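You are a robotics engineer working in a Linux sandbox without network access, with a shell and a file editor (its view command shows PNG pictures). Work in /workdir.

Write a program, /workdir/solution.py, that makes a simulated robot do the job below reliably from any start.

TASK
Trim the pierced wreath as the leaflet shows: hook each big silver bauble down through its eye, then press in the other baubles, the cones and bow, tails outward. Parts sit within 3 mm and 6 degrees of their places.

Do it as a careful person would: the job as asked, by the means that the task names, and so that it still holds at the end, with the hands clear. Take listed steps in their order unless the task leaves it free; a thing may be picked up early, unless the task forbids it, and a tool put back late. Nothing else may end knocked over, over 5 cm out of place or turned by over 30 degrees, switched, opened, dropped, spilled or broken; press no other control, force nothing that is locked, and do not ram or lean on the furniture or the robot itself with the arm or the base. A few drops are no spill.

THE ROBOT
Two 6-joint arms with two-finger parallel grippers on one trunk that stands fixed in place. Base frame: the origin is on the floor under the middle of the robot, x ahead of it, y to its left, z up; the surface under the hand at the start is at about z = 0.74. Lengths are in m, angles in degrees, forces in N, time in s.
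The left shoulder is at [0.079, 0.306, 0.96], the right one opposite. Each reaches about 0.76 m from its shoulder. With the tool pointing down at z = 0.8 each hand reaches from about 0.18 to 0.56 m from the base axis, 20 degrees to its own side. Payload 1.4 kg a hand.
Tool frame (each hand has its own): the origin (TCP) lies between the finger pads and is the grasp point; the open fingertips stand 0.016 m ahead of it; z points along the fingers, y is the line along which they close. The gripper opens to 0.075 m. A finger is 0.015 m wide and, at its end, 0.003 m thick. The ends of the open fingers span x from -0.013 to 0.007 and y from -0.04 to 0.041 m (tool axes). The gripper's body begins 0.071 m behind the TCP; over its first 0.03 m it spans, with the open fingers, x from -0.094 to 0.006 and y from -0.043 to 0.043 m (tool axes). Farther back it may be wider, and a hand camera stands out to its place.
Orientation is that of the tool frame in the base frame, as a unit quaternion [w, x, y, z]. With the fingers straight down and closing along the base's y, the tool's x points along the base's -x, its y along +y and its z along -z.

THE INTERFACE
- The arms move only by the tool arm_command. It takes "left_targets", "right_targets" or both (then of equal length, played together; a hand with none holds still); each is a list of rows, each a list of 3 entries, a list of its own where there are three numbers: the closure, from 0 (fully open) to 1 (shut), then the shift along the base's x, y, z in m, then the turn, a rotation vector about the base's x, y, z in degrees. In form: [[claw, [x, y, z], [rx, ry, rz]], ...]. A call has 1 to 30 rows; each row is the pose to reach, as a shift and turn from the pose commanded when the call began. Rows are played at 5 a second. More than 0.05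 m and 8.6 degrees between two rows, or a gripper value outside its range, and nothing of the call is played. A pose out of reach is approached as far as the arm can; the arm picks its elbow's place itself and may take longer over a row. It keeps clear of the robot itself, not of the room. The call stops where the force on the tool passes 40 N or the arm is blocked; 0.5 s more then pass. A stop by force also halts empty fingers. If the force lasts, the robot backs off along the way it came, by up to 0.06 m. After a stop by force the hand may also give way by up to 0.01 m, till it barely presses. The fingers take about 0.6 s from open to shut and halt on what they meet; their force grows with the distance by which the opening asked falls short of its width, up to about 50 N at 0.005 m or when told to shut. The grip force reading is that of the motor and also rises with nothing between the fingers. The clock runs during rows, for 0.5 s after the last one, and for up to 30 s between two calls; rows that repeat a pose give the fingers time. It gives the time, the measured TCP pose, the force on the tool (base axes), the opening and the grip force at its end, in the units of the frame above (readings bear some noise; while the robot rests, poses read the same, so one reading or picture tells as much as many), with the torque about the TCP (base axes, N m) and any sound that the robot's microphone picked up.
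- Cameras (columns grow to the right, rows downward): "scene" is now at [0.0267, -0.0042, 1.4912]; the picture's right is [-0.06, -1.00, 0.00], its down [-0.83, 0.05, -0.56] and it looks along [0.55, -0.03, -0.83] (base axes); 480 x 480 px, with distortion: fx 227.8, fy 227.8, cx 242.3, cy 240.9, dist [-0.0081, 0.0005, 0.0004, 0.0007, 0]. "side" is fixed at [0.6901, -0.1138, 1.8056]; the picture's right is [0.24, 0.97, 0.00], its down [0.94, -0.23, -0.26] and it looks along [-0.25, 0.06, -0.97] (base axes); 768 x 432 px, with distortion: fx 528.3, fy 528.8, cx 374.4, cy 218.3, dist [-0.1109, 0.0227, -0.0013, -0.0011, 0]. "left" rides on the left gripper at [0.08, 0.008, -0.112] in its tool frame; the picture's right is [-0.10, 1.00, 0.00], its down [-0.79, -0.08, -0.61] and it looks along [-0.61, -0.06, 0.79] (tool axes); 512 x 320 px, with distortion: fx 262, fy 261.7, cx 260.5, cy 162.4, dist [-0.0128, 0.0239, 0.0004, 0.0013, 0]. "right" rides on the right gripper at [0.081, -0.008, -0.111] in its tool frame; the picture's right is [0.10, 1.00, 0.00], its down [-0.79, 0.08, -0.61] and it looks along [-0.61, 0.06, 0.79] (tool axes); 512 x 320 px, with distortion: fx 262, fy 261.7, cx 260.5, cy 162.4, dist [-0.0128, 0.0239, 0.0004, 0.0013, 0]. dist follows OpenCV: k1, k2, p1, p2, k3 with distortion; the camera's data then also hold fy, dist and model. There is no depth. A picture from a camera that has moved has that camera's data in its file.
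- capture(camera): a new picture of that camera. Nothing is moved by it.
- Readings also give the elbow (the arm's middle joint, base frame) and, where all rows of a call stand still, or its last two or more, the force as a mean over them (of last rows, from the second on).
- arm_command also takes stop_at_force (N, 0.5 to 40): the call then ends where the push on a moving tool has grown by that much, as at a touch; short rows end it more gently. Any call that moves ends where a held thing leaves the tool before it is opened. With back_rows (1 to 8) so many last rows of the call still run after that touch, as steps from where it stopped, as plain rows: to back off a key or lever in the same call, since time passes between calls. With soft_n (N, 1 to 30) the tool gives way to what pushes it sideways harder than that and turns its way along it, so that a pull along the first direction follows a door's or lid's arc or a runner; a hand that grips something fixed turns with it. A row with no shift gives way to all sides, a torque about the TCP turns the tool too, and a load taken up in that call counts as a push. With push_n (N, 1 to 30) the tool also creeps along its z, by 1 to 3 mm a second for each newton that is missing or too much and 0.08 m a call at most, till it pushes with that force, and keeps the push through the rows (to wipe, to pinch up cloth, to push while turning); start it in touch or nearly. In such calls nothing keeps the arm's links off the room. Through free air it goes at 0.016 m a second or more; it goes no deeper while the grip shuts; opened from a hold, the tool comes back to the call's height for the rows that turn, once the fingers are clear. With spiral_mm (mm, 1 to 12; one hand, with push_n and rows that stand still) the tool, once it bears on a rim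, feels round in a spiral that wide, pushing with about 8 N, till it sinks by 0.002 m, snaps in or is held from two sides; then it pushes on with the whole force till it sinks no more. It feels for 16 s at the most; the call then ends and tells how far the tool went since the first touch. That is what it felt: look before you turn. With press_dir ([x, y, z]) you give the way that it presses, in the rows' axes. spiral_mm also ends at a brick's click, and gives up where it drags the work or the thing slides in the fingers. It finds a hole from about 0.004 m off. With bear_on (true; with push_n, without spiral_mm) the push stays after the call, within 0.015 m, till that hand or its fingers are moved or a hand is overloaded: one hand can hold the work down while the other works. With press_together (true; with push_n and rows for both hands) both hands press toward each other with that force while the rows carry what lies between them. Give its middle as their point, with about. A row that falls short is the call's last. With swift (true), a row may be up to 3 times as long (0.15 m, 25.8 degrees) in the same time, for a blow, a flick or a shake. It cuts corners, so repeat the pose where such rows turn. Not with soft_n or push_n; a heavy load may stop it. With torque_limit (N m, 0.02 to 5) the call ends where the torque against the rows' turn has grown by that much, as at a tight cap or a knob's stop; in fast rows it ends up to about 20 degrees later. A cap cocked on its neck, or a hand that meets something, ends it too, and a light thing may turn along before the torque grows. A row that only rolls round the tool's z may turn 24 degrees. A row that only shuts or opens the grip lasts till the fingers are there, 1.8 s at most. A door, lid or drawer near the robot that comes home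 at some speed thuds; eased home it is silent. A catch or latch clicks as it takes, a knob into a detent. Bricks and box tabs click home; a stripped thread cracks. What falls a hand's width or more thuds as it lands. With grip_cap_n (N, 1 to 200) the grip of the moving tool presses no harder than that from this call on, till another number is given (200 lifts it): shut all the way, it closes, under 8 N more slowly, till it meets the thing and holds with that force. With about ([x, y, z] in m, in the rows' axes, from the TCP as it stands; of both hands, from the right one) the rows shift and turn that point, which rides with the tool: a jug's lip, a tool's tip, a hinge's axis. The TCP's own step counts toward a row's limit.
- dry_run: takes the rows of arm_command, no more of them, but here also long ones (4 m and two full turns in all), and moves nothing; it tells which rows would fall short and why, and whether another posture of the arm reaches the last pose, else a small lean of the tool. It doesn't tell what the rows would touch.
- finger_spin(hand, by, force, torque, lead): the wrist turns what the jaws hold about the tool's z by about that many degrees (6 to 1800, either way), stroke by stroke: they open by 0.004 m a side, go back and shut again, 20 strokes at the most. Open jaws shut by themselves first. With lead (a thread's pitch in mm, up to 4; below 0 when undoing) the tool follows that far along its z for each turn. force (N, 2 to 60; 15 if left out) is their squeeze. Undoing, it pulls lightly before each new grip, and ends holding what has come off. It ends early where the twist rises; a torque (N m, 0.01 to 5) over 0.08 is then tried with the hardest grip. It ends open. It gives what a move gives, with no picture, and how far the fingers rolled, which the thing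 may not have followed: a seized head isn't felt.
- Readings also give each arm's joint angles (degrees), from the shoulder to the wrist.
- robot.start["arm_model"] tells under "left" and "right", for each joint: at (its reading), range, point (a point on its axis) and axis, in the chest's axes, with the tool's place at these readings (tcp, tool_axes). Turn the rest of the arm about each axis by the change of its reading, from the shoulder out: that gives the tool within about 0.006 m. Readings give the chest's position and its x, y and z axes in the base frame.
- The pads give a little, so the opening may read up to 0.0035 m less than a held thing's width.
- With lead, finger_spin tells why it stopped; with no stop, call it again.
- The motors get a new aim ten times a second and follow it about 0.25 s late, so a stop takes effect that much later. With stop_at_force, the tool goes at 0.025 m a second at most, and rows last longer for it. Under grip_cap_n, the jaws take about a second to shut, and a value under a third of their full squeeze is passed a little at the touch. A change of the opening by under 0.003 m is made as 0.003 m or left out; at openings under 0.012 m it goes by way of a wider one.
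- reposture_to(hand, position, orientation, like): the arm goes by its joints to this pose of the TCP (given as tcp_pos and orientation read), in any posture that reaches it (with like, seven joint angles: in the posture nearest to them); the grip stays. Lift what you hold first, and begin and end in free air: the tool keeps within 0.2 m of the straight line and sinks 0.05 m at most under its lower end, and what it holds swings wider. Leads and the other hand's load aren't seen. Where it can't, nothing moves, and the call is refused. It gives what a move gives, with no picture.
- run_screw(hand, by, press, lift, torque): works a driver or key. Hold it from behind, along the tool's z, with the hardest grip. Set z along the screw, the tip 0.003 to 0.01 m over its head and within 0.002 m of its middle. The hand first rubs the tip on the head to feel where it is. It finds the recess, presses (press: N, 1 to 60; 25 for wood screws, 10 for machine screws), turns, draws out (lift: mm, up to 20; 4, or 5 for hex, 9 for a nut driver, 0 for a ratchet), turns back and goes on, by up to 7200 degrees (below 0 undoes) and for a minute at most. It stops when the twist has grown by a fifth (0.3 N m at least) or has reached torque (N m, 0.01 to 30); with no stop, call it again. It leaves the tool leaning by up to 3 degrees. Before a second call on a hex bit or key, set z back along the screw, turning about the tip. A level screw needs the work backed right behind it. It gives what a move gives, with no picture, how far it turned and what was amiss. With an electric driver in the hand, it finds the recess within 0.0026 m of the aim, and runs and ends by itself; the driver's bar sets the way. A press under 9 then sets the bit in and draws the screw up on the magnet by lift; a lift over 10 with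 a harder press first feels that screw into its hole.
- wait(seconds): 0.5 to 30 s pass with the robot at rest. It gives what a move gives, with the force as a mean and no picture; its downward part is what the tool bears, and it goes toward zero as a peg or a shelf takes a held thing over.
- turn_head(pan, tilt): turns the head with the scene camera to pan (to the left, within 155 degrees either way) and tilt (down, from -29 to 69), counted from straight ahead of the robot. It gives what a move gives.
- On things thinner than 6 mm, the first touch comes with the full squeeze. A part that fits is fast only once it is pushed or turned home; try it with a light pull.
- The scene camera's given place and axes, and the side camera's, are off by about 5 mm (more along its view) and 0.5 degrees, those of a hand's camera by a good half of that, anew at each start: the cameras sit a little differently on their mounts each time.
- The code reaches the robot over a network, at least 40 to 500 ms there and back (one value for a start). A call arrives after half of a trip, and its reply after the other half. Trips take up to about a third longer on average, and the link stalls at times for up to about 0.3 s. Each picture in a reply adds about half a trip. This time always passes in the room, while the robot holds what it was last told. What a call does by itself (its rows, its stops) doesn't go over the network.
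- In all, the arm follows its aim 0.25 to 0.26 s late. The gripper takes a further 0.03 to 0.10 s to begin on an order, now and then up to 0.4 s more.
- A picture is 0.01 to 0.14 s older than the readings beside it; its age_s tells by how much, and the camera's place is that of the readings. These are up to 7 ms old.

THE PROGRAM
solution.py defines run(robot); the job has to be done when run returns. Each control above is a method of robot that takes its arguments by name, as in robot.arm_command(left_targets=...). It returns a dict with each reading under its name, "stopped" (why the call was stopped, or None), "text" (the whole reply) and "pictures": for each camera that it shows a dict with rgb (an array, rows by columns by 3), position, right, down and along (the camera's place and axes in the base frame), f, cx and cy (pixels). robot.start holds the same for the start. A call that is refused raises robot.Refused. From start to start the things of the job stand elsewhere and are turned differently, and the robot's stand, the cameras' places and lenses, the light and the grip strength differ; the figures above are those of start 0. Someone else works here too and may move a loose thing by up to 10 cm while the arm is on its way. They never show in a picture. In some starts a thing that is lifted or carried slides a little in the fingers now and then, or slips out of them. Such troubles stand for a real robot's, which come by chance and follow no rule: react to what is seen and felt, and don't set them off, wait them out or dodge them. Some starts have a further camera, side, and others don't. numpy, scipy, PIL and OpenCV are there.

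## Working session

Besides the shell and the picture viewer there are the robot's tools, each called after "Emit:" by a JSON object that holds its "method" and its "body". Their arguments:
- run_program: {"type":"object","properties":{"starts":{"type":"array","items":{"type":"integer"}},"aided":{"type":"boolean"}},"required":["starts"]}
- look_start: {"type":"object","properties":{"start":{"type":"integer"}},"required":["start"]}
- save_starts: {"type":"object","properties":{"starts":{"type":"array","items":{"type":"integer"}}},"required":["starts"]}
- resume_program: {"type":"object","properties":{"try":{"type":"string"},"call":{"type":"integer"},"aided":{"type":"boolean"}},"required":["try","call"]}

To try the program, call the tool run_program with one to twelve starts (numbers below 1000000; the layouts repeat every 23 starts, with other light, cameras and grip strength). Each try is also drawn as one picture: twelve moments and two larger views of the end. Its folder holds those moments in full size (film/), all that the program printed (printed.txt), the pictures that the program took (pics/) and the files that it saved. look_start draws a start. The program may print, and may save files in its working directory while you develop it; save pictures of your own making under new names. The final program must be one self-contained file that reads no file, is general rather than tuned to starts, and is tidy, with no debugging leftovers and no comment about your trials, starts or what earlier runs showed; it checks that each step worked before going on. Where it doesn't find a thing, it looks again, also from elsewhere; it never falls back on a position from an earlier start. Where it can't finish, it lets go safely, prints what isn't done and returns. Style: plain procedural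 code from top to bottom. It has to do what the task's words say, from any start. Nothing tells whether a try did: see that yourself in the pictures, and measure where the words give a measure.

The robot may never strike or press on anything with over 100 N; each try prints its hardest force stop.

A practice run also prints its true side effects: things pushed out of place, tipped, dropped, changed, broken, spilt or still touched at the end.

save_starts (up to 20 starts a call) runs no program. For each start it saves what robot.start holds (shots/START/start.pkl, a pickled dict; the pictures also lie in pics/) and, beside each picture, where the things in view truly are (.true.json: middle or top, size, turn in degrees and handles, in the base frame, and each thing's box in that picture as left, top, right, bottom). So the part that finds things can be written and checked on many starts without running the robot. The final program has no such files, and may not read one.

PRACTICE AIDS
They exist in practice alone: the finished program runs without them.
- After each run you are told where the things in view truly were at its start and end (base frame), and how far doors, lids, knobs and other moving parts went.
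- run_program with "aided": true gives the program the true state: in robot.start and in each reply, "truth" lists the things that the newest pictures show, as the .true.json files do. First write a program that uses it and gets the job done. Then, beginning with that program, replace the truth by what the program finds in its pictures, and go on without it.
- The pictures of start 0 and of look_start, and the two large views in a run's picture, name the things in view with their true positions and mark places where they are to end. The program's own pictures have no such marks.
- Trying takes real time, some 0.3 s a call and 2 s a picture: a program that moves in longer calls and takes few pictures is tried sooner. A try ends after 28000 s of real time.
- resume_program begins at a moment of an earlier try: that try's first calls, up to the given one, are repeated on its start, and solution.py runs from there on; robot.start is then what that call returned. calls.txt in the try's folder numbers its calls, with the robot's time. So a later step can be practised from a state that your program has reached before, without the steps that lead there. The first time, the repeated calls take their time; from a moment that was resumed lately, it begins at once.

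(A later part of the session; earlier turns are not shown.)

```bash
cd /workdir && python3 lg.py 053_start54 1140 1600
```

```text
S 12 n 1140 t 2643
 examine cone [599.7 -167.8 752.5] z [-0.97 0.25 -0.02] [107 44] [138 44] proof 74 T605,-165,753/-104/90
 off [22.4 -108.7 -31.8 -22.5 -88.4 0] False False
 plan cost 9.5 edges 102722 legs [(R,4,37,3.8),(put,0,41,1.4),(R,26,44,2.0),(put,9,46,2.3)]
 before the grip [-0.2 1.8 -0.1 0.1 0.5 0] [44 9] [62 11]
   ~cone 605,-165,753/-104/90>603,-164,753/-105/90 n1153
 at grip [-0.3 0.3 -1 0 0.1 -0.2] n=1153 gap 13.3 [snap]
 closed on 4.2 n=1154 gap 2.8 [snap]
   ~cone 603,-164,753/-105/90>374,-218,784/-148/90 n1160
 above [-0.5 0.3 -0.8 -0.2 0.5 -0.3] n=1160 gap 2.8
   ~cone 374,-218,784/-148/90>373,-219,781/-148/89 n1161
 sunk [-0.8 0.6 -1.4 -0.2 0.6 -0.3] stays 1.4 n=1163 gap 2.4
 bears [-1 0.4 -1.9 -0.2 0.6 -0.3] n=1164 gap 2.4
 left at [0.9 -0.5 1.8 0.2 -0.6 0.3]
   ~cone 373,-219,781/-148/89>371,-220,781/-146/90 n1166
S 12 n 1169 t 2701
 examine cone [366.3 -218.8 780.7] z [-0.55 0.83 -0.01] [118 63] [152 63] proof 132 T371,-220,781/-146/90
 off [-211 -159.7 -4.2 -75.4 -49.9 0] False False
 plan cost 4 edges 14502 legs [(R,26,47,1.8),(put,9,43,2.2)]
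 before the grip [-0.5 1.4 -0.1 0 -0 -0.2] [66 24] [72 24]
 at grip [0.3 0.1 2.3 -0.8 -0.5 -0.1] n=1183 gap 35
 closed on 26.5 n=1184 gap 25.5
   ~cone 371,-220,781/-146/90>576,-55,821/125/1 n1186
 in hand [1.1 -0 -1.8 0.3 2.6 -0.2] [31 32] [54 42] proof 61 doubt [0.4 1.1] T576,-55,820/125/1
 in hand [0.9 0 -1.6 0.2 2.6 -0.1] [33 28] [67 63] proof 16 doubt [0.4 1] T576,-56,820/125/1
   ~cone 576,-55,821/125/1>579,-55,803/125/4 n1195
 above [-0.3 0.1 0.9 0.3 0.3 -0.5] n=1197 gap 25.5
   ~cone 579,-55,803/125/4>577,-57,798/125/3 n1200
 sunk [0.2 0.5 1.6 0.4 0.3 -0.6] stays 1.4 n=1200 gap 25.5
   ~eyed 472,-63,788/72/115>470,-63,788/71/116 n1202
   ~cone 577,-57,798/125/3>577,-57,794/125/2 n1202
 bears 2 [1.5 0.9 -3.8 0.5 -0.2 -0.5] n=1202 gap 25.5
 left at [-1.4 -0.6 12.8 -0.5 0.2 0.5]
   ~hook 635,66,770/-89/0>634,64,770/-89/0 n1203
   ~cone 577,-57,794/125/2>578,-57,781/124/0 n1204
S 12 n 1207 t 2785
 examine cone [576.8 -59.6 790.9] z [-0.02 0.04 1] [35 0] [136 0] proof 0 T578,-57,781/124/0
 examine cone [577.7 -59.3 785.6] z [0.03 0.04 1] [113 0] [205 0] proof 0 T578,-57,781/124/0
 examine cone [577.2 -59.4 785.5] z [0.06 0.04 1] [154 0] [252 0] proof 0 T578,-57,781/124/0
 off [-0.1 -0.3 0.8 -2 3.2 0] True False
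the right arm does not reach
S 12 n 1217 t 2812
 examine cone [576.2 -59.5 785.2] z [0.02 0.01 1] [79 0] [122 0] proof 0 T578,-57,781/124/0
 off [-1.1 -0.4 0.5 -0.7 1.2 -0] True False
 before the grip [1.3 0.4 0.1 -0.3 -0 0] [45 0] [61 0]
 poke from [-0.6 -0.7 -2.4 -0.3 0.6 -0.2] n=1228 gap 9.1
 press 8 n=1232 gap 9.5
   ~wreath 517,37,756/-90/0>514,37,756/-91/0 n1233
   ~eyed 473,139,788/108/115>471,139,788/107/114 n1233
   ~eyed+ 470,-63,788/71/116>466,-63,788/71/116 n1233
   ~eyed++ 628,31,788/-177/114>624,28,788/-179/114 n1233
   ~hook 507,153,769/-91/0>505,153,769/-88/0 n1233
   ~red 424,-25,784/-11/0>420,-24,784/-12/0 n1233
   ~gold 542,147,784/-114/0>541,145,784/-114/0 n1233
   ~hook+ 505,-67,770/-87/0>500,-68,770/-88/0 n1233
   ~red+ 608,-28,784/160/0>604,-30,784/159/0 n1233
   ~gold+ 541,-71,784/155/0>536,-73,784/154/0 n1233
   ~hook++ 634,64,770/-89/0>631,62,770/-90/0 n1233
   ~red++ 425,102,784/-162/0>422,101,784/-163/0 n1233
   ~gold++ 611,98,785/-127/2>609,96,784/-128/0 n1233
   ~cone 578,-57,781/124/0>573,-58,780/124/3 n1233
the right arm stopped: stopped in row 5 (right hand): the held thing left the tool; the commanded pose is now the measured one
S 12 n 1237 t 2850
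   ~cone 573,-58,780/124/3>573,-59,780/124/0 n1238
 examine cone [577.7 -59.9 783.5] z [0 0.03 1] [32 0] [115 0] proof 0 T573,-59,780/124/0
 examine cone [577.9 -59.6 783.3] z [0 0.02 1] [38 0] [192 0] proof 0 T573,-59,780/124/0
the wreath is not where it was
 wreath again [0.8 0.7] [512.5 32.6] [516.6 35.1]
 wreath again [0.9 0.7] [514.4 33.7] [512.5 32.6]
S 12 n 1259 t 2900
 examine cone [649.7 -395.3 748.9] z [0.58 0.81 -0.01] [71 64] [150 68] proof 110 T644,-395,753/145/90
 examine cone [646.8 -397 750.8] z [0.55 0.84 0.03] [89 71] [226 89] proof 121 T644,-395,753/145/90
 examine cone [646.9 -396.4 750.7] z [0.54 0.84 0.04] [127 80] [302 116] proof 108 T644,-395,753/145/90
 examine cone [647.2 -395.7 750.5] z [0.54 0.84 -0.01] [118 76] [303 108] proof 126 T644,-395,753/144/90
 examine cone [645.2 -396 752.8] z [0.58 0.82 0.01] [168 87] [303 115] proof 146 T644,-395,753/144/90
 off [72 -334.4 -31.7 -72.9 51.4 -0] False False
 plan cost 6.8 edges 98070 legs [(R,4,20,1.6),(put,0,10,1.0),(R,26,41,1.8),(put,9,49,2.4)]
 before the grip [-0.1 0 -0 -0 -0 -0.6] [25 20] [35 20]
   ~cone 644,-395,753/145/90>646,-394,753/147/90 n1283
 at grip [0.5 -0.1 1.2 0.1 1.1 -0.2] n=1284 gap 12.9 [snap]
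   ~cone 646,-394,753/147/90>645,-392,753/145/89 n1285
 closed on 4.2 n=1285 gap 2.4 [snap]
   ~cone 645,-392,753/145/89>369,-221,784/-169/90 n1291
 above [0.2 -0.1 -0.1 -0.1 -0.7 -0] n=1292 gap 2.4
   ~cone 369,-221,784/-169/90>367,-221,782/-169/89 n1293
 sunk [-0.3 -0.2 -1 -0.1 -0.5 0.1] stays 1 n=1295 gap 2.8
 bears [-0.1 -0 -1.4 -0.1 -0.6 0.1] n=1296 gap 2.8
 left at [0.2 0.1 1.6 0.1 0.6 -0.1]
   ~cone 367,-221,782/-169/89>364,-221,781/-159/90 n1298
S 12 n 1301 t 2992
 examine cone [359.9 -217.8 780.3] z [-0.33 0.94 -0.03] [124 60] [151 68] proof 92 T364,-221,781/-160/90
 off [-213.3 -156.2 -4.3 -86.5 -30.7 0] False False
 plan cost 4.6 edges 14455 legs [(R,26,45,2.4),(put,9,47,2.2)]
 before the grip [-0.3 -0.2 -0.1 0.1 0.1 0.3] [69 26] [73 26]
 at grip [1.3 0.6 2.5 0.5 -0.7 1.1] n=1313 gap 35.3
 closed on 26.5 n=1314 gap 25.5
   ~cone 364,-221,781/-159/90>577,-50,828/109/4 n1318
   ~eyed 624,28,788/-179/114>624,26,788/-179/115 n1318
 in hand [-0.5 0.1 -0.4 0.1 0.2 -0] [21 18] [54 58] proof -18 doubt [0.9 1.2] T573,-59,780/124/0
   ~hook 631,62,770/-90/0>631,60,770/-90/0 n1320
 in hand [-0 0.1 -0.9 0.2 0.7 -0.2] [25 45] [67 80] proof 48 doubt [0.8 0.9] T573,-60,780/124/0
the wreath is not made out
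   ~wreath 514,37,756/-91/0>514,28,756/-94/0 n1322
   ~eyed 471,139,788/107/114>476,132,788/105/114 n1322
   ~eyed+ 466,-63,788/71/116>462,-69,788/68/116 n1322
   ~eyed++ 624,26,788/-179/115>624,14,788/178/115 n1322
   ~hook 505,153,769/-88/0>511,145,769/-91/0 n1322
   ~red 420,-24,784/-12/0>417,-28,784/-14/0 n1322
   ~gold 541,145,784/-114/0>546,135,784/-117/0 n1322
   ~hook+ 500,-68,770/-88/0>495,-76,770/-90/0 n1322
   ~red+ 604,-30,784/159/0>601,-43,784/157/0 n1322
   ~gold+ 536,-73,784/154/0>530,-83,784/152/0 n1322
   ~hook++ 631,60,770/-90/0>633,48,770/-92/0 n1322
   ~red++ 422,101,784/-163/0>426,97,784/-166/0 n1322
   ~gold++ 609,96,784/-128/0>612,83,784/-131/0 n1322
   ~cone 573,-59,780/124/0>569,-70,780/121/0 n1322
   ~cone+ 577,-50,828/109/4>204,-479,1028/30/32 n1322
 wreath again [0.8 0.6] [514.6 23.6] [514.4 33.7]
   ~cone 204,-479,1028/30/32>493,-96,1005/-7/93 n1328
 wreath again [0.9 0.8] [512.5 25] [514.6 23.6]
S 12 n 1329 t 3062
 plan cost 2.2 edges 14171 legs [(put,9,47,2.2)]
   ~wreath 514,28,756/-94/0>516,29,756/-93/0 n1330
   ~eyed 462,-69,788/68/116>464,-69,788/69/116 n1330
   ~eyed+ 624,14,788/178/115>626,16,788/179/115 n1330
   ~red 417,-28,784/-14/0>419,-28,784/-14/0 n1330
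   ~hook 495,-76,770/-90/0>498,-75,770/-90/0 n1330
   ~red+ 601,-43,784/157/0>603,-41,784/157/0 n1330
   ~gold 530,-83,784/152/0>533,-82,784/152/0 n1330
   ~hook+ 633,48,770/-92/0>634,50,770/-92/0 n1330
   ~gold+ 612,83,784/-131/0>613,85,784/-130/0 n1330
   ~cone 569,-70,780/121/0>572,-68,780/122/0 n1330
   ~cone+ 493,-96,1005/-7/93>564,-75,821/103/8 n1330
   ~gold++ 546,135,784/-117/0>547,137,784/-116/0 n1334
 in hand [-1.2 0.1 -0.8 -0.5 9.2 0.7] [31 11] [41 36] proof -13 doubt [0.4 1.8] T565,-75,821/103/8
 in hand [-0.9 0 -1.2 -0.4 12.7 0.5] [33 21] [55 60] proof 2 doubt [0.4 1.3] T565,-75,821/103/8
   ~eyed 464,-69,788/69/116>466,-69,788/69/116 n1338
   ~hook 498,-75,770/-90/0>500,-75,770/-89/0 n1338
   ~red 603,-41,784/157/0>605,-40,784/158/0 n1338
   ~gold 533,-82,784/152/0>535,-82,784/153/0 n1338
   ~cone 564,-75,821/103/8>566,-75,821/102/8 n1338
 in hand [-0.8 0 -1.4 -0.4 10.3 0.6] [40 25] [68 78] proof -5 doubt [0.4 1.1] T566,-75,821/102/8
 plan cost 3.7 edges 14996 legs [(put,9,57,3.7)]
   ~wreath 516,29,756/-93/0>520,30,756/-92/0 n1340
   ~eyed 476,132,788/105/114>478,133,788/107/114 n1340
   ~eyed+ 466,-69,788/69/116>471,-69,788/70/116 n1340
   ~eyed++ 626,16,788/179/115>630,20,788/-180/115 n1340
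   ~hook 511,145,769/-91/0>512,147,769/-89/0 n1340
   ~red 419,-28,784/-14/0>425,-29,784/-12/0 n1340
   ~gold 547,137,784/-116/0>547,139,784/-115/0 n1340
   ~hook+ 500,-75,770/-89/0>505,-74,770/-88/0 n1340
   ~red+ 605,-40,784/158/0>609,-37,784/159/0 n1340
   ~gold+ 535,-82,784/153/0>540,-80,784/154/0 n1340
   ~hook++ 634,50,770/-92/0>637,54,770/-90/0 n1340
   ~red++ 426,97,784/-166/0>429,96,784/-163/0 n1340
   ~gold++ 613,85,784/-130/0>615,89,784/-128/0 n1340
   ~cone 572,-68,780/122/0>578,-65,780/123/0 n1340
   ~cone+ 566,-75,821/102/8>567,-74,821/102/0 n1340
 in hand [-0.1 0.1 -0.2 -0 2 0.2] [33 13] [50 27] proof 6 doubt [1 1.4] T567,-74,821/102/0
 in hand [0.1 -0.1 -0.5 0 1.7 0.1] [43 22] [61 45] proof 25 doubt [1 1.1] T567,-73,821/102/0
   ~wreath 520,30,756/-92/0>527,34,756/-89/0 n1360
   ~eyed 471,-69,788/70/116>483,-68,788/73/116 n1360
   ~eyed+ 630,20,788/-180/115>638,30,788/-176/114 n1360
   ~red 425,-29,784/-12/0>435,-31,784/-9/0 n1360
   ~gold 547,139,784/-115/0>549,143,784/-112/0 n1360
   ~hook 505,-74,770/-88/0>518,-71,770/-85/0 n1360
   ~red+ 609,-37,784/159/0>620,-29,784/162/0 n1360
   ~gold+ 540,-80,784/154/0>553,-75,784/157/0 n1360
   ~hook+ 637,54,770/-90/0>643,64,770/-87/0 n1360
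   ~red++ 429,96,784/-163/0>433,94,784/-160/0 n1360
   ~gold++ 615,89,784/-128/0>619,97,784/-125/0 n1360
   ~cone 578,-65,780/123/0>590,-59,780/126/0 n1360
   ~cone+ 567,-74,821/102/0>578,-70,814/100/1 n1370
   ~hook++ 512,147,769/-89/0>513,149,769/-87/0 n1357
 above [-5.2 -2 -7.3 1.6 -3.1 1] n=1370 gap 25.5
   ~wreath 527,34,756/-89/0>546,43,756/-85/0 n1373
   ~eyed 478,133,788/107/114>491,139,788/114/115 n1373
   ~eyed+ 483,-68,788/73/116>510,-62,788/77/116 n1373
   ~eyed++ 638,30,788/-176/114>657,47,788/-172/114 n1373
   ~hook 513,149,769/-87/0>524,157,769/-82/0 n1373
   ~red 435,-31,784/-9/0>459,-28,784/-5/0 n1373
   ~gold 549,143,784/-112/0>560,154,784/-108/0 n1373
   ~hook+ 518,-71,770/-85/0>545,-63,770/-81/0 n1373
   ~red+ 620,-29,784/162/0>643,-13,784/166/0 n1373
   ~gold+ 553,-75,784/157/0>580,-64,784/161/0 n1373
   ~hook++ 643,64,770/-87/0>659,82,770/-83/0 n1373
   ~red++ 433,94,784/-160/0>447,97,784/-156/0 n1373
   ~gold++ 619,97,784/-125/0>633,113,784/-121/0 n1373
   ~cone 590,-59,780/126/0>616,-44,780/131/0 n1373
   ~cone+ 578,-70,814/100/1>605,-59,814/99/5 n1373
 sunk [-38.6 -14.8 -11.4 -1.7 4.5 1.7] stays 14.4 n=1373 gap 25.5
 bears 2 [-39.1 -14.4 -21.7 -1.7 4.6 1.8] n=1374 gap 25.5
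   ~cone 605,-59,814/99/5>605,-59,822/99/5 n1376
the cone part does not go in
S 12 n 1377 t 3154
 plan cost 0 edges 97315 legs
 no plan at start 0 at goal 12200
 plan cost 6.8 edges 95030 legs [(put,0,31,2.8),(R,26,43,1.6),(put,9,47,2.3)]
   ~cone 605,-59,822/99/5>541,-287,785/-29/90 n1381
 above [-0.2 0 0.2 -0.2 -0.6 -0.3] n=1382 gap 25.5
   ~cone 541,-287,785/-29/90>539,-286,781/-29/90 n1384
 sunk [0 0.3 0.5 -0.2 -0.6 -0.3] stays -0.5 n=1384 gap 25.5
 bears [-0.1 0.3 -0.1 -0.2 -0.6 -0.3] n=1385 gap 25.5
 left at [0.2 -0.4 0.2 0.2 0.6 0.3]
S 12 n 1390 t 3183
 examine cone [534.6 -293 779.6] z [-0.49 -0.87 0] [115 68] [152 68] proof 133 T539,-286,781/-29/90
 off [-32.6 -220.2 -4.2 78.4 -44 -0] False False
 plan cost 3.9 edges 15645 legs [(R,26,44,1.7),(put,9,46,2.2)]
 before the grip [0 -1.7 -0.1 -0.1 0 0.2] [68 25] [72 25]
 at grip [0.5 0.7 2.7 0.3 -0.6 -0.2] n=1402 gap 35.3
 closed on 26.5 n=1403 gap 25.5
   ~cone 539,-286,781/-29/90>563,-71,819/111/7 n1405
the wreath is not where it was
   ~eyed 510,-62,788/77/116>512,-62,788/77/116 n1407
   ~red 459,-28,784/-5/0>461,-29,784/-4/0 n1407
   ~gold 580,-64,784/161/0>582,-64,784/161/0 n1407
   ~cone 616,-44,780/131/0>618,-44,780/131/0 n1407
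   ~cone+ 563,-71,819/111/7>203,-477,1028/35/40 n1407
 wreath again [0.8 0.7] [546.4 38.2] [512.5 25]
   ~cone 203,-477,1028/35/40>501,-114,959/8/110 n1413
 wreath again [0.9 0.7] [548.1 39.1] [546.4 38.2]
S 12 n 1415 t 3249
 plan cost 2 edges 8949 legs [(put,0,47,2.0)]
   ~wreath 546,43,756/-85/0>550,44,756/-83/0 n1416
   ~eyed 512,-62,788/77/116>518,-61,788/79/116 n1418
   ~eyed+ 657,47,788/-172/114>660,52,788/-170/114 n1416
   ~red 461,-29,784/-4/0>465,-29,784/-3/0 n1416
   ~gold 560,154,784/-108/0>560,156,784/-106/0 n1416
   ~hook 545,-63,770/-81/0>551,-61,770/-79/0 n1416
   ~red+ 643,-13,784/166/0>648,-9,784/168/0 n1416
   ~gold+ 582,-64,784/161/0>587,-61,784/162/0 n1416
   ~hook+ 659,82,770/-83/0>662,86,770/-81/0 n1416
   ~red++ 447,97,784/-156/0>450,95,784/-155/0 n1416
   ~gold++ 633,113,784/-121/0>635,117,784/-120/0 n1416
   ~cone 618,-44,780/131/0>622,-41,780/133/0 n1416
   ~cone+ 501,-114,959/8/110>616,-49,821/121/8 n1416
 in hand [-0.8 0.2 -0.8 -0 8.5 -0] [17 10] [51 31] proof -9 doubt [0.9 1.9] T617,-48,821/121/8
   ~hook 524,157,769/-82/0>525,159,769/-80/0 n1422
   ~hook+ 551,-61,770/-79/0>553,-61,770/-79/0 n1422
   ~red 648,-9,784/168/0>649,-7,784/168/0 n1422
   ~hook++ 662,86,770/-81/0>662,88,770/-81/0 n1422
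   ~cone 616,-49,821/121/8>618,-48,821/121/8 n1422
 in hand [-0.8 0.1 -0.9 -0 10.5 0] [21 14] [64 52] proof -14 doubt [0.9 1.4] T618,-48,821/121/8
   ~cone 622,-41,780/133/0>624,-40,780/133/0 n1424
 in hand [-1.1 0.1 -1 -0.1 11.2 0.2] [28 27] [76 74] proof 5 doubt [0.9 1.1] T618,-48,821/121/8
 plan cost 6.7 edges 91546 legs [(put,0,32,2.7),(R,26,44,1.7),(put,9,46,2.3)]
   ~red 465,-29,784/-3/0>467,-29,784/-3/0 n1426
   ~gold 587,-61,784/162/0>589,-60,784/163/0 n1426
   ~cone 618,-48,821/121/8>424,-214,787/-147/87 n1432
 above [-0.1 0.3 -0.6 -0.2 0.1 -0] n=1433 gap 25.5
   ~cone 424,-214,787/-147/87>422,-215,781/-147/87 n1434
 sunk [0.7 0.8 1 -0.1 -0.1 -0] stays -1 n=1434 gap 25.5
 bears [0.6 0.8 0.9 -0.1 -0.1 -0] n=1435 gap 25.5
 left at [-0.6 -0.8 -0.8 0.1 0.1 0]
   ~cone 422,-215,781/-147/87>422,-214,781/-147/90 n1437
S 12 n 1440 t 3307
 examine cone [418 -213.3 779.5] z [-0.54 0.84 -0.01] [124 71] [151 71] proof 151 T422,-214,781/-147/90
 off [-200.5 -165.2 -4.2 -76.1 -49.1 0] False False
 plan cost 4.2 edges 9830 legs [(R,26,45,1.9),(put,9,46,2.3)]
 before the grip [-1 1.3 -0.1 0.1 0 -0.1] [71 26] [73 26]
 at grip [1.1 -0.7 2.4 -0.5 -0.3 0.2] n=1455 gap 35.7
   ~cone 422,-214,781/-147/90>421,-215,782/-147/91 n1456
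 closed on 26.5 n=1456 gap 25.5
   ~cone 421,-215,782/-147/91>623,-41,840/131/1 n1458
the wreath is not where it was
   ~cone 623,-41,840/131/1>202,-477,1028/39/35 n1462
 wreath again [0.7 0.6] [550.1 41.7] [548.1 39.1]
   ~cone 202,-477,1028/39/35>400,-5,952/-107/101 n1468
 wreath again [0.8 0.7] [549.4 41.7] [550.1 41.7]
S 12 n 1470 t 3376
 plan cost 2.2 edges 8849 legs [(put,9,46,2.2)]
   ~wreath 550,44,756/-83/0>552,45,756/-82/0 n1471
   ~eyed 491,139,788/114/115>493,139,788/116/115 n1471
   ~eyed+ 518,-61,788/79/116>520,-62,788/79/116 n1471
   ~eyed++ 660,52,788/-170/114>662,54,788/-169/114 n1471
   ~hook 553,-61,770/-79/0>555,-61,770/-78/0 n1471
   ~red 649,-7,784/168/0>651,-7,784/169/0 n1471
   ~hook+ 662,88,770/-81/0>664,88,770/-80/0 n1471
   ~cone 624,-40,780/133/0>626,-40,780/133/0 n1471
   ~cone+ 400,-5,952/-107/101>623,-28,828/134/2 n1475
 in hand [-0.5 -0 -0.3 0.5 2.1 -0.5] [28 23] [58 59] proof -6 doubt [0.4 1.1] T626,-40,780/133/0
 in hand [-0.3 -0 -0.4 0.2 5.9 -0.5] [39 20] [72 83] proof -24 doubt [0.5 1] T626,-40,780/133/0
 in hand [0 -0 -0.8 0.5 6.8 -0.3] [44 41] [87 109] proof 8 doubt [0.5 0.8] T626,-40,780/133/0
   ~cone 623,-28,828/134/2>623,-38,802/135/3 n1501
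   ~wreath 552,45,756/-82/0>556,24,756/-81/0 n1496
   ~eyed 493,139,788/116/115>495,117,788/118/115 n1496
   ~eyed+ 520,-62,788/79/116>527,-83,788/80/116 n1496
   ~eyed++ 662,54,788/-169/114>666,35,788/-168/114 n1496
   ~hook 525,159,769/-80/0>527,137,769/-78/0 n1496
   ~red 467,-29,784/-3/0>474,-54,784/-1/0 n1501
   ~gold 560,156,784/-106/0>563,136,784/-104/0 n1496
   ~hook+ 555,-61,770/-78/0>561,-81,770/-77/0 n1496
   ~red+ 651,-7,784/169/0>657,-25,784/170/0 n1496
   ~gold+ 589,-60,784/163/0>597,-80,784/164/0 n1496
   ~red++ 450,95,784/-155/0>455,71,784/-153/0 n1496
   ~gold++ 635,117,784/-120/0>639,98,784/-118/0 n1501
   ~hook++ 664,88,770/-80/0>667,70,770/-79/0 n1496
   ~cone+ 626,-40,780/133/0>632,-59,780/135/0 n1496
 above [0.7 -0 0.9 -0.4 -0.8 -0.6] n=1501 gap 25.5
   ~cone 623,-38,802/135/3>622,-37,800/136/3 n1502
 sunk [1.7 -5.3 0.2 -0.8 -0.5 -1.1] stays 2.8 n=1504 gap 25.5
 bears 2 [1.8 -5.5 -8.8 -0.8 -0.6 -1.1] n=1505 gap 25.5
 bears 4 [2.1 -5.6 -7.3 -0.8 -0.6 -1.1] n=1506 gap 25.5
   ~cone 622,-37,800/136/3>626,-34,800/136/3 n1507
 bears 7 [-0.3 -6.9 -5.5 -1.2 -0.1 -1.1] n=1508 gap 25.5
   ~cone 626,-34,800/136/3>624,-35,805/136/3 n1510
the cone part does not go in
S 12 n 1511 t 3465
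 plan cost 2.6 edges 8565 legs [(put,9,53,2.6)]
   ~cone 624,-35,805/136/3>622,-43,814/134/1 n1512
 in hand [-0.2 0.2 -0.5 -0.2 3.2 0.3] [17 18] [49 18] proof 25 doubt [1.1 1.4] T632,-60,780/135/0
 in hand [0.5 0.1 -0.8 -0.3 -0.3 0.6] [23 28] [67 38] proof 48 doubt [1 1.1] T632,-60,780/135/0
   ~cone 622,-43,814/134/1>625,-40,806/134/2 n1523
 above [-0 0.1 -1 0.3 0.4 -0.4] n=1523 gap 25.5
   ~cone 625,-40,806/134/2>623,-37,800/135/2 n1525
 sunk [0.3 -2.2 1.2 -0.2 0.3 -0.9] stays 1.8 n=1526 gap 25.2
 bears 2 [0.7 -2.4 -7.4 -0.2 0.2 -0.9] n=1527 gap 25.2
   ~cone 623,-37,800/135/2>626,-35,800/135/3 n1528
 bears 4 [-2.3 -4.6 -6 -0.6 0.9 -1] n=1529 gap 25.2
   ~hook 561,-81,770/-77/0>563,-82,770/-77/0 n1530
 bears 7 [-2.1 -5.5 -4.3 -0.8 0.9 -1.1] n=1531 gap 25.2
 left at [1.5 5 13.3 0.8 -0.9 1.1]
   ~wreath 556,24,756/-81/0>557,20,756/-80/0 n1533
   ~eyed 495,117,788/118/115>495,112,788/119/115 n1533
   ~eyed+ 527,-83,788/80/116>530,-87,788/82/116 n1533
   ~eyed++ 666,35,788/-168/114>668,34,788/-167/114 n1533
   ~hook 527,137,769/-78/0>526,133,769/-77/0 n1533
   ~red 474,-54,784/-1/0>477,-57,784/0/0 n1533
   ~gold 563,136,784/-104/0>562,132,784/-103/0 n1533
   ~hook+ 563,-82,770/-77/0>565,-85,770/-76/0 n1533
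   ~red+ 657,-25,784/170/0>659,-27,784/171/0 n1533
   ~gold+ 597,-80,784/164/0>600,-83,784/165/0 n1533
   ~red++ 455,71,784/-153/0>455,66,784/-151/0 n1533
   ~cone 632,-59,780/135/0>635,-61,780/136/0 n1533
   ~cone+ 626,-35,800/135/3>540,-3,753/-46/90 n1533
S 12 n 1536 t 3518
the wreath is not where it was
 wreath again [0.8 0.6] [557.4 18.1] [549.4 41.7]
 wreath again [0.9 0.7] [558 18] [557.4 18.1]
S 12 n 1547 t 3551
 examine cone [632.2 -64.2 792.3] z [-0.04 -0.01 1] [38 0] [134 0] proof 0 T635,-61,780/136/0
 examine cone [635.3 -62.7 783.4] z [-0.02 0.02 1] [97 0] [188 0] proof 0 T635,-61,780/136/0
 examine cone [635.4 -62.8 783.9] z [-0.02 0.05 1] [154 0] [259 0] proof 0 T635,-61,780/136/0
 off [0.5 0.6 -0.8 -2.8 -0.9 -0] True False
 before the grip [0.6 -0.7 0.1 0.1 0.1 -0] [40 0] [52 0]
 poke from [-1.2 -0.8 -2.8 -0.1 0.6 -0.2] n=1562 gap 8.4
 press 8 n=1565 gap 8.8
 press 14 n=1566 gap 8.8
S 13 n 1570 t 3610
 examine cone [536.6 -9.8 750.4] z [-0.71 -0.71 -0.03] [88 29] [131 47] proof 25 T540,-3,753/-46/90
 examine cone [536.6 -10.1 750.5] z [-0.71 -0.7 -0.01] [129 78] [205 83] proof 162 T540,-3,753/-46/90
 off [-68.2 -129.8 -31.7 63.3 -64.7 -0] False False
 plan cost 7.5 edges 104066 legs [(L,4,22,1.6),(R,26,pass,2.1),(put,9,58,3.8)]
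 before the grip [-1.4 1.8 -0.2 -0.2 0.2 -0.1] [59 20] [76 20]
   ~cone 540,-3,753/-46/90>545,-11,753/-51/90 n1645
 at grip [-0.3 0.6 0 0.4 -0.2 -0.5] n=1645 gap 12.9
 closed on 4.2 n=1646 gap 0
 to pass [0.3 0 0.7 -0.2 4.6 -2.6] [13 0] [129 4] proof -5 T545,-11,753/-51/90
the cone part is not seen in the fingers
```

```bash
cd /workdir && cat lg.py && cat src/f_find.py
```

```text
import sys,re
d=sys.argv[1]; lo=int(sys.argv[2]) if len(sys.argv)>2 else 0; hi=int(sys.argv[3]) if len(sys.argv)>3 else 1e9; mode=sys.argv[4] if len(sys.argv)>4 else ''
n=0; out=[]; pend={}
def flush():
    for k,(a,b,n0) in pend.items(): out.append(f'   ~{k} {a}>{b} n{n0}')
    pend.clear()
for l in open(f'/workdir/runs/{d}/log.txt'):
    m=re.search(r'STEP place \d+ n (\d+)',l)
    if m: n=int(m.group(1))
    if not lo<=n<=hi: continue
    if 'c' not in mode and l.startswith('  candidate'): continue
    if 'r' not in mode and l.startswith('  register'): continue
    m=re.search(r"MOVED \['(\w+)', '(\w+)'\] (\[.*?\]) (\S+) (\S+) -> (\[.*?\]) (\S+) (\S+) n (\d+)",l)
    if m:
        f=lambda c,y,t:'%d,%d,%d/%d/%s'%(*[round(x*1e3) for x in eval(c)],float(y),t)
        k=m.group(2) if m.group(2)!='bauble' else m.group(1); a,b=f(*m.group(3,4,5)),f(*m.group(6,7,8))
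        if 's' in mode and k!='wreath': continue
        hit=[q for q,v in pend.items() if v[1]==a and q.rstrip('+')==k]
        if hit and 'm' not in mode: pend[hit[0]]=(pend[hit[0]][0],b,m.group(9))
        else:
            if 'm' in mode: flush()
            while k in pend: k+='+'
            pend[k]=(a,b,m.group(9))
        continue
    if 's' in mode and l.startswith(' ') and not re.search('plan|wreath again|stroke|inspect| eye',l): continue
    flush()
    l=re.sub(r' +',' ',l.rstrip()).replace('[ ','[').replace(' ]',']').replace("'",'')
    l=re.sub(r'\(TRUE, (\[.*?\]), (\S+), (\d+)\)',lambda m:'T%d,%d,%d/%d/%s'%(*[round(x*1e3) for x in eval(m.group(1))],float(m.group(2)),m.group(3)),l)
    l=re.sub(r'(-?\d+\.\d\d)(?=[ \]])',lambda m:'%.1f'%float(m.group(1)) if abs(float(m.group(0)))>=1 or 'examine' not in l else m.group(0),l)
    l=re.sub(r' t=\d+','',l); l=re.sub(r'rounds \d+ edges \d+ legs ','',l); l=re.sub(r'\.0?(?=[ \]])','',l); l=re.sub(r' tool \[.*?\]','',l)
    if 'f' not in mode: l=re.sub(r' F \[.*?\]','',l)
    l=l.replace(', ',',').replace(' []','').replace('STEP place','S')[:200]
    if 's' in mode and l.startswith(' plan'): l=re.sub(r',[\d.]+\)',')',l)
    if out and out[-1].rstrip('*')==l: out[-1]+='*'
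    else: out.append(l)
flush(); print('\n'.join(out))


# ---------------------------------------------------------------- finding the parts

def blob_rays(shape, view):
    """Rays through the spots in a picture that look most like the shape."""
    likeness = cue(view, shape.materials[0])
    size = shape.core * view.focal[0] / (view.pose[2, 3] - TABLE) * 0.45
    blobs = cv2.GaussianBlur(likeness, (0, 0), size) - 0.8 * cv2.GaussianBlur(likeness, (0, 0), 2 * size)
    peaks = np.argwhere((blobs == cv2.dilate(blobs, np.ones((9, 9)))) & (blobs > 0.06))
    peaks = peaks[np.argsort(-blobs[tuple(peaks.T)])[:8]]
    return rays(view, peaks[:, ::-1]) if len(peaks) else np.zeros((0, 3))


def likely_centres(shape, views):
    """Distinct points over the table at which the views agree on a blob like the shape, and their votes."""
    heights, centres = TABLE + shape.core / 2 + np.arange(0, 0.065, 0.004), []
    for view in views:
        sight = blob_rays(shape, view)
        sight = sight[sight[:, 2] < -0.3]
        centres += list((view.pose[:3, 3] + sight * (heights[:, None, None] - view.pose[2, 3]) / sight[:, 2:]).reshape(-1, 3))
    centres = np.array(centres).reshape(-1, 3)
    centres = centres[(np.abs(centres - world.wreath[:3, 3]) < [0.36, 0.58, 1]).all(1)]
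    above = np.minimum(distance_to_room(centres, [], 0.1), centres[:, 2] - TABLE)
    centres = centres[(above > shape.core / 3 - 0.004) & (above < 0.04)]
    hollows = carry(world.boxes["left"][0], np.c_[DIMPLES, np.full(3, 0.053)])[:3 * (shape.kind == "silver")]
    centres = np.vstack([hollows, centres])
    merit, chosen = votes(shape, views, centres) + 0.1 * (np.arange(len(centres)) < len(hollows)), []
    for i in np.argsort(-merit):
        if merit[i] > 0.08 and (norm(centres[chosen, :2] - centres[i, :2]) > shape.core + 0.012).all():
            chosen.append(i)
    return centres[chosen], merit[chosen]


def best_views(views, centre, count=4):
    """The nearest views that show a point."""
    views = [view for view in views if seen(view, centre[None])[0]
             and unhidden(view.pose[:3, 3], centre[None] + 0.01 * UP)[0]]
    return sorted(views, key=lambda view: norm(view.pose[:3, 3] - centre))[:count]


def new_part(kind, T):
    return Record(kind=kind, shape=SHAPES[kind], pose=T, holder=None, in_hand=None, views=[], place=None, presses=0,
                  snapped=False, doubted=False, failures=0, strokes=0)


def part_at(place):
    return next((part for part in world.parts if part.place == place), None)


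def share_met(fit):
    """How much of a part's outline was found where the fit has it."""
    return fit.met.sum() / (fit.expected.sum() + 20)


def missing(kind):
    return sum(place == kind for place, _ in PLACES) - sum(part.kind == kind for part in world.parts)


def is_new(part):
    """Whether a part lies apart from the known ones, and is no mere drawing on the leaflet."""
    centre, others = part.pose[:3, 3], [other for other in world.parts if other is not part and not other.holder]
    return (all(norm(centre - other.pose[:3, 3]) > 0.4 * (part.shape.core + other.shape.core) + 0.008 for other in others)
            and distance_to_box(centre, world.boxes["leaflet"]) > part.shape.radius - 0.016)


def find_parts(views):
    """Add the missing parts that the views show clearly; gives those that they only hint at, likeliest first."""
    doubtful = []
    for kind in ("red", "gold", "bow", "silver", "cone", "hook"):
        found = []
        for centre, vote in zip(*likely_centres(SHAPES[kind], views)) if missing(kind) else ():
            part = new_part(kind, pose(centre))
            if len(found) < missing(kind) + 4 and is_new(part) and (near := best_views(views, centre)):
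                fit = search_part(part, near, centre)
                part.pose = fit.pose
                found.append((share_met(fit) + vote / 2, part))
        for merit, part in sorted(found, key=lambda pair: -pair[0]):
            print("  candidate", kind, part.pose[:3, 3] * 1e3, "%.2f" % merit, missing(kind), is_new(part))  #D
            if missing(kind) and is_new(part):
                (world.parts if merit > CLEAR.get(kind, 0.9) else doubtful).append(part)
    return doubtful


CLEAR = {"silver": 1.02, "hook": 0.85}


def look_closely(part):
    """A picture of a part from near by, and from a new side from which its stem, legs or eye show well."""
    shape, choices = part.shape, []
    marks = carry(part.pose, np.vstack([np.linspace(shape.root, shape.marks[0], 4), shape.marks[1:]])) + 2 * MM * UP
    points = np.vstack([marks, part.pose[:3, 3] + 0.004 * UP])
    centre = (points[-1] + marks.mean(0)) / 2
    own, others = placed(part.pose, shape.spheres[shape.spheres[:, 3] > 0.01]), part_spheres(part)
    for arm in world.arms.values():
        q, cameras = standpoints(arm, centre, 0.12 + 2 * shape.core, 0.4, 55 * DEG)
        eyes = cameras[:, :3, 3]
        shown = (sample(arm.view.free, project(arm.view, points, cameras)) > 0.99) * (0.6 + 0.4 * plain_behind(eyes, points))
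        shown[:, :-1] *= np.array([in_sight(mark, eyes, own) for mark in marks]).T
        merit = -norm(eyes - centre) / 0.05 - 1.5 * is_parked(arm)
        if part.views:
            earlier = unit(np.array([view.pose[:3, 3] for view in part.views]) - centre)
            merit += 4 * np.minimum(norm(unit(eyes - centre)[:, None] - earlier).min(1), 0.6)
        best = safe_ones(arm, q, merit + 7 * shown.mean(1), 100)
        shown = [(shown[i] * unhidden(eyes[i], points, others)).mean() for i in best]
        if len(best):
            choices.append((arm, q[best], merit[best] + 7 * np.array(shown)))
    for arm, q, merit in sorted(choices, key=lambda choice: -choice[2].max()):
        try:
            make_way(arm, q[merit.argmax()])
            part.views = part.views[-3:] + [look_from_best(arm, q, merit)]
        except Trouble as trouble:
            print(trouble)
            continue
        if is_on_wreath(part.pose):
            register(part.views[-1])
        return
    raise Trouble(f"the {part.kind} part cannot be looked at")


def settled(shape, T):
    """A fitted pose laid exactly on the table or a board, where it nearly is so, and the right way up."""
    if shape.kind == "hook" and abs(T[2, 1]) > np.cos(12 * DEG):
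        T = nudged(T, np.r_[0, 0, 0, np.cross(T[:3, 1] * np.sign(T[2, 1]), UP)])
    if shape.kind == "silver":
        T = max(T, T @ EYE @ turn(2, np.pi) @ inverse(EYE), key=lambda alike: alike[2, 2])
    spheres = placed(T, shape.spheres)
    gap = (spheres[:, 2] - spheres[:, 3]).min() - support(T[None, :3, 3])[0][0]
    return shifted(T, -gap * UP) if abs(gap) < 2.5 * MM else T


def examine(part):
    """Look at a part till its pose is certain; tells whether it is there at all."""
    shape, known, part.views = part.shape, part.pose, []
    look_closely(part)
    for count in range(2, 7):
        look_closely(part)
        fit = search_part(part, part.views, part.pose[:3, 3], [known] + [part.pose] * (part.pose is not known))
        proof = proof_of(shape, fit)
        print("  examine", part.kind, fit.pose[:3, 3] * 1e3, "z", fit.pose[:3, 2], fit.met, fit.expected, "proof %.0f" % proof, dev_truth(part))  #D
        if share_met(fit) < 0.45:
            if count > 2:
                dev_mark("lost", part, fit.pose)  #D
                return False
            continue
        foreseen = norm(carry(fit.pose, shape.marks[:1]) - carry(part.pose, shape.marks[:1]))[0] < 6 * MM
        part.pose = settled(shape, fit.pose)
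        if part.kind in ("red", "gold") and proof < 8 and fit.pose[2, 3] > BOARD_TOP + 0.015 and count > 2:
            part.pose = pose(fit.pose[:3, 3])
            break
        if part.kind == "cone" and share_met(fit) > 0.55 and fit.pose[2, 2] > 0.95 and not fit.expected[1]:
            break
        if share_met(fit) > 0.6 and proof > (9 if foreseen else 18) and fit.met[1:].sum() > 0.5 * fit.expected[1:].sum():
            break
    return share_met(fit) >= 0.45


def check_neighbours(part):
    """Make sure in the close pictures of a part that the loose parts around it are still where they were."""
    for other in list(world.parts):
        if other is not part and other.place is None and not other.holder and norm(other.pose[:3, 3] - part.pose[:3, 3]) < 0.15:
            fit = fit_part(other, part.views, other.pose, spring(0.002, 0.05), (5, 3, 2))
            if len(fit.matches) > 1 and share_met(fit) > 0.6:
                other.pose = fit.pose
            elif fit.expected.sum() > 100 and share_met(fit) < 0.25:
                print("  neighbour gone", other.kind, other.pose[:3, 3], fit.met, fit.expected)  #D
                forget(other)
    find_parts(part.views)


def adopt_parts(views, most):
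    """Add the missing parts that the views show, with a close look at some of those that they only hint at."""
    for part in find_parts(views)[:most]:
        if missing(part.kind) and is_new(part) and examine(part) and is_new(part):
            world.parts.append(part)


def forget(part):
    world.parts = [other for other in world.parts if other is not part]


def search_table(arms):
    """Survey the table on the given arms' sides, find the boards and then all parts that are missing."""
    views, world.floor = [], TABLE + 0.08
    try:
        for arm in world.arms.values():
            park(arm)
        overview = look()
        for arm in arms:
            own = survey(arm)
            find_board(arm.name, [overview] + own)
            views += own
            park(arm)
    finally:
        world.floor = TABLE
    adopt_parts(views, 12)


def check_boards(views):
    """Make sure that the boards show where they are thought to be, or else find them anew."""
    for name in BOARDS:
        edges = np.concatenate([board_edges(name, view) for view in views])
        if (~edges).sum() > 0.15 * len(edges) + 4 and not world.boards_sure:
            print("  board edges", len(edges), edges.sum())  #D
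            world.boards_sure = True
            search_table([world.arms[name]])
            raise Trouble(f"the {name} board was not where it had been")
```

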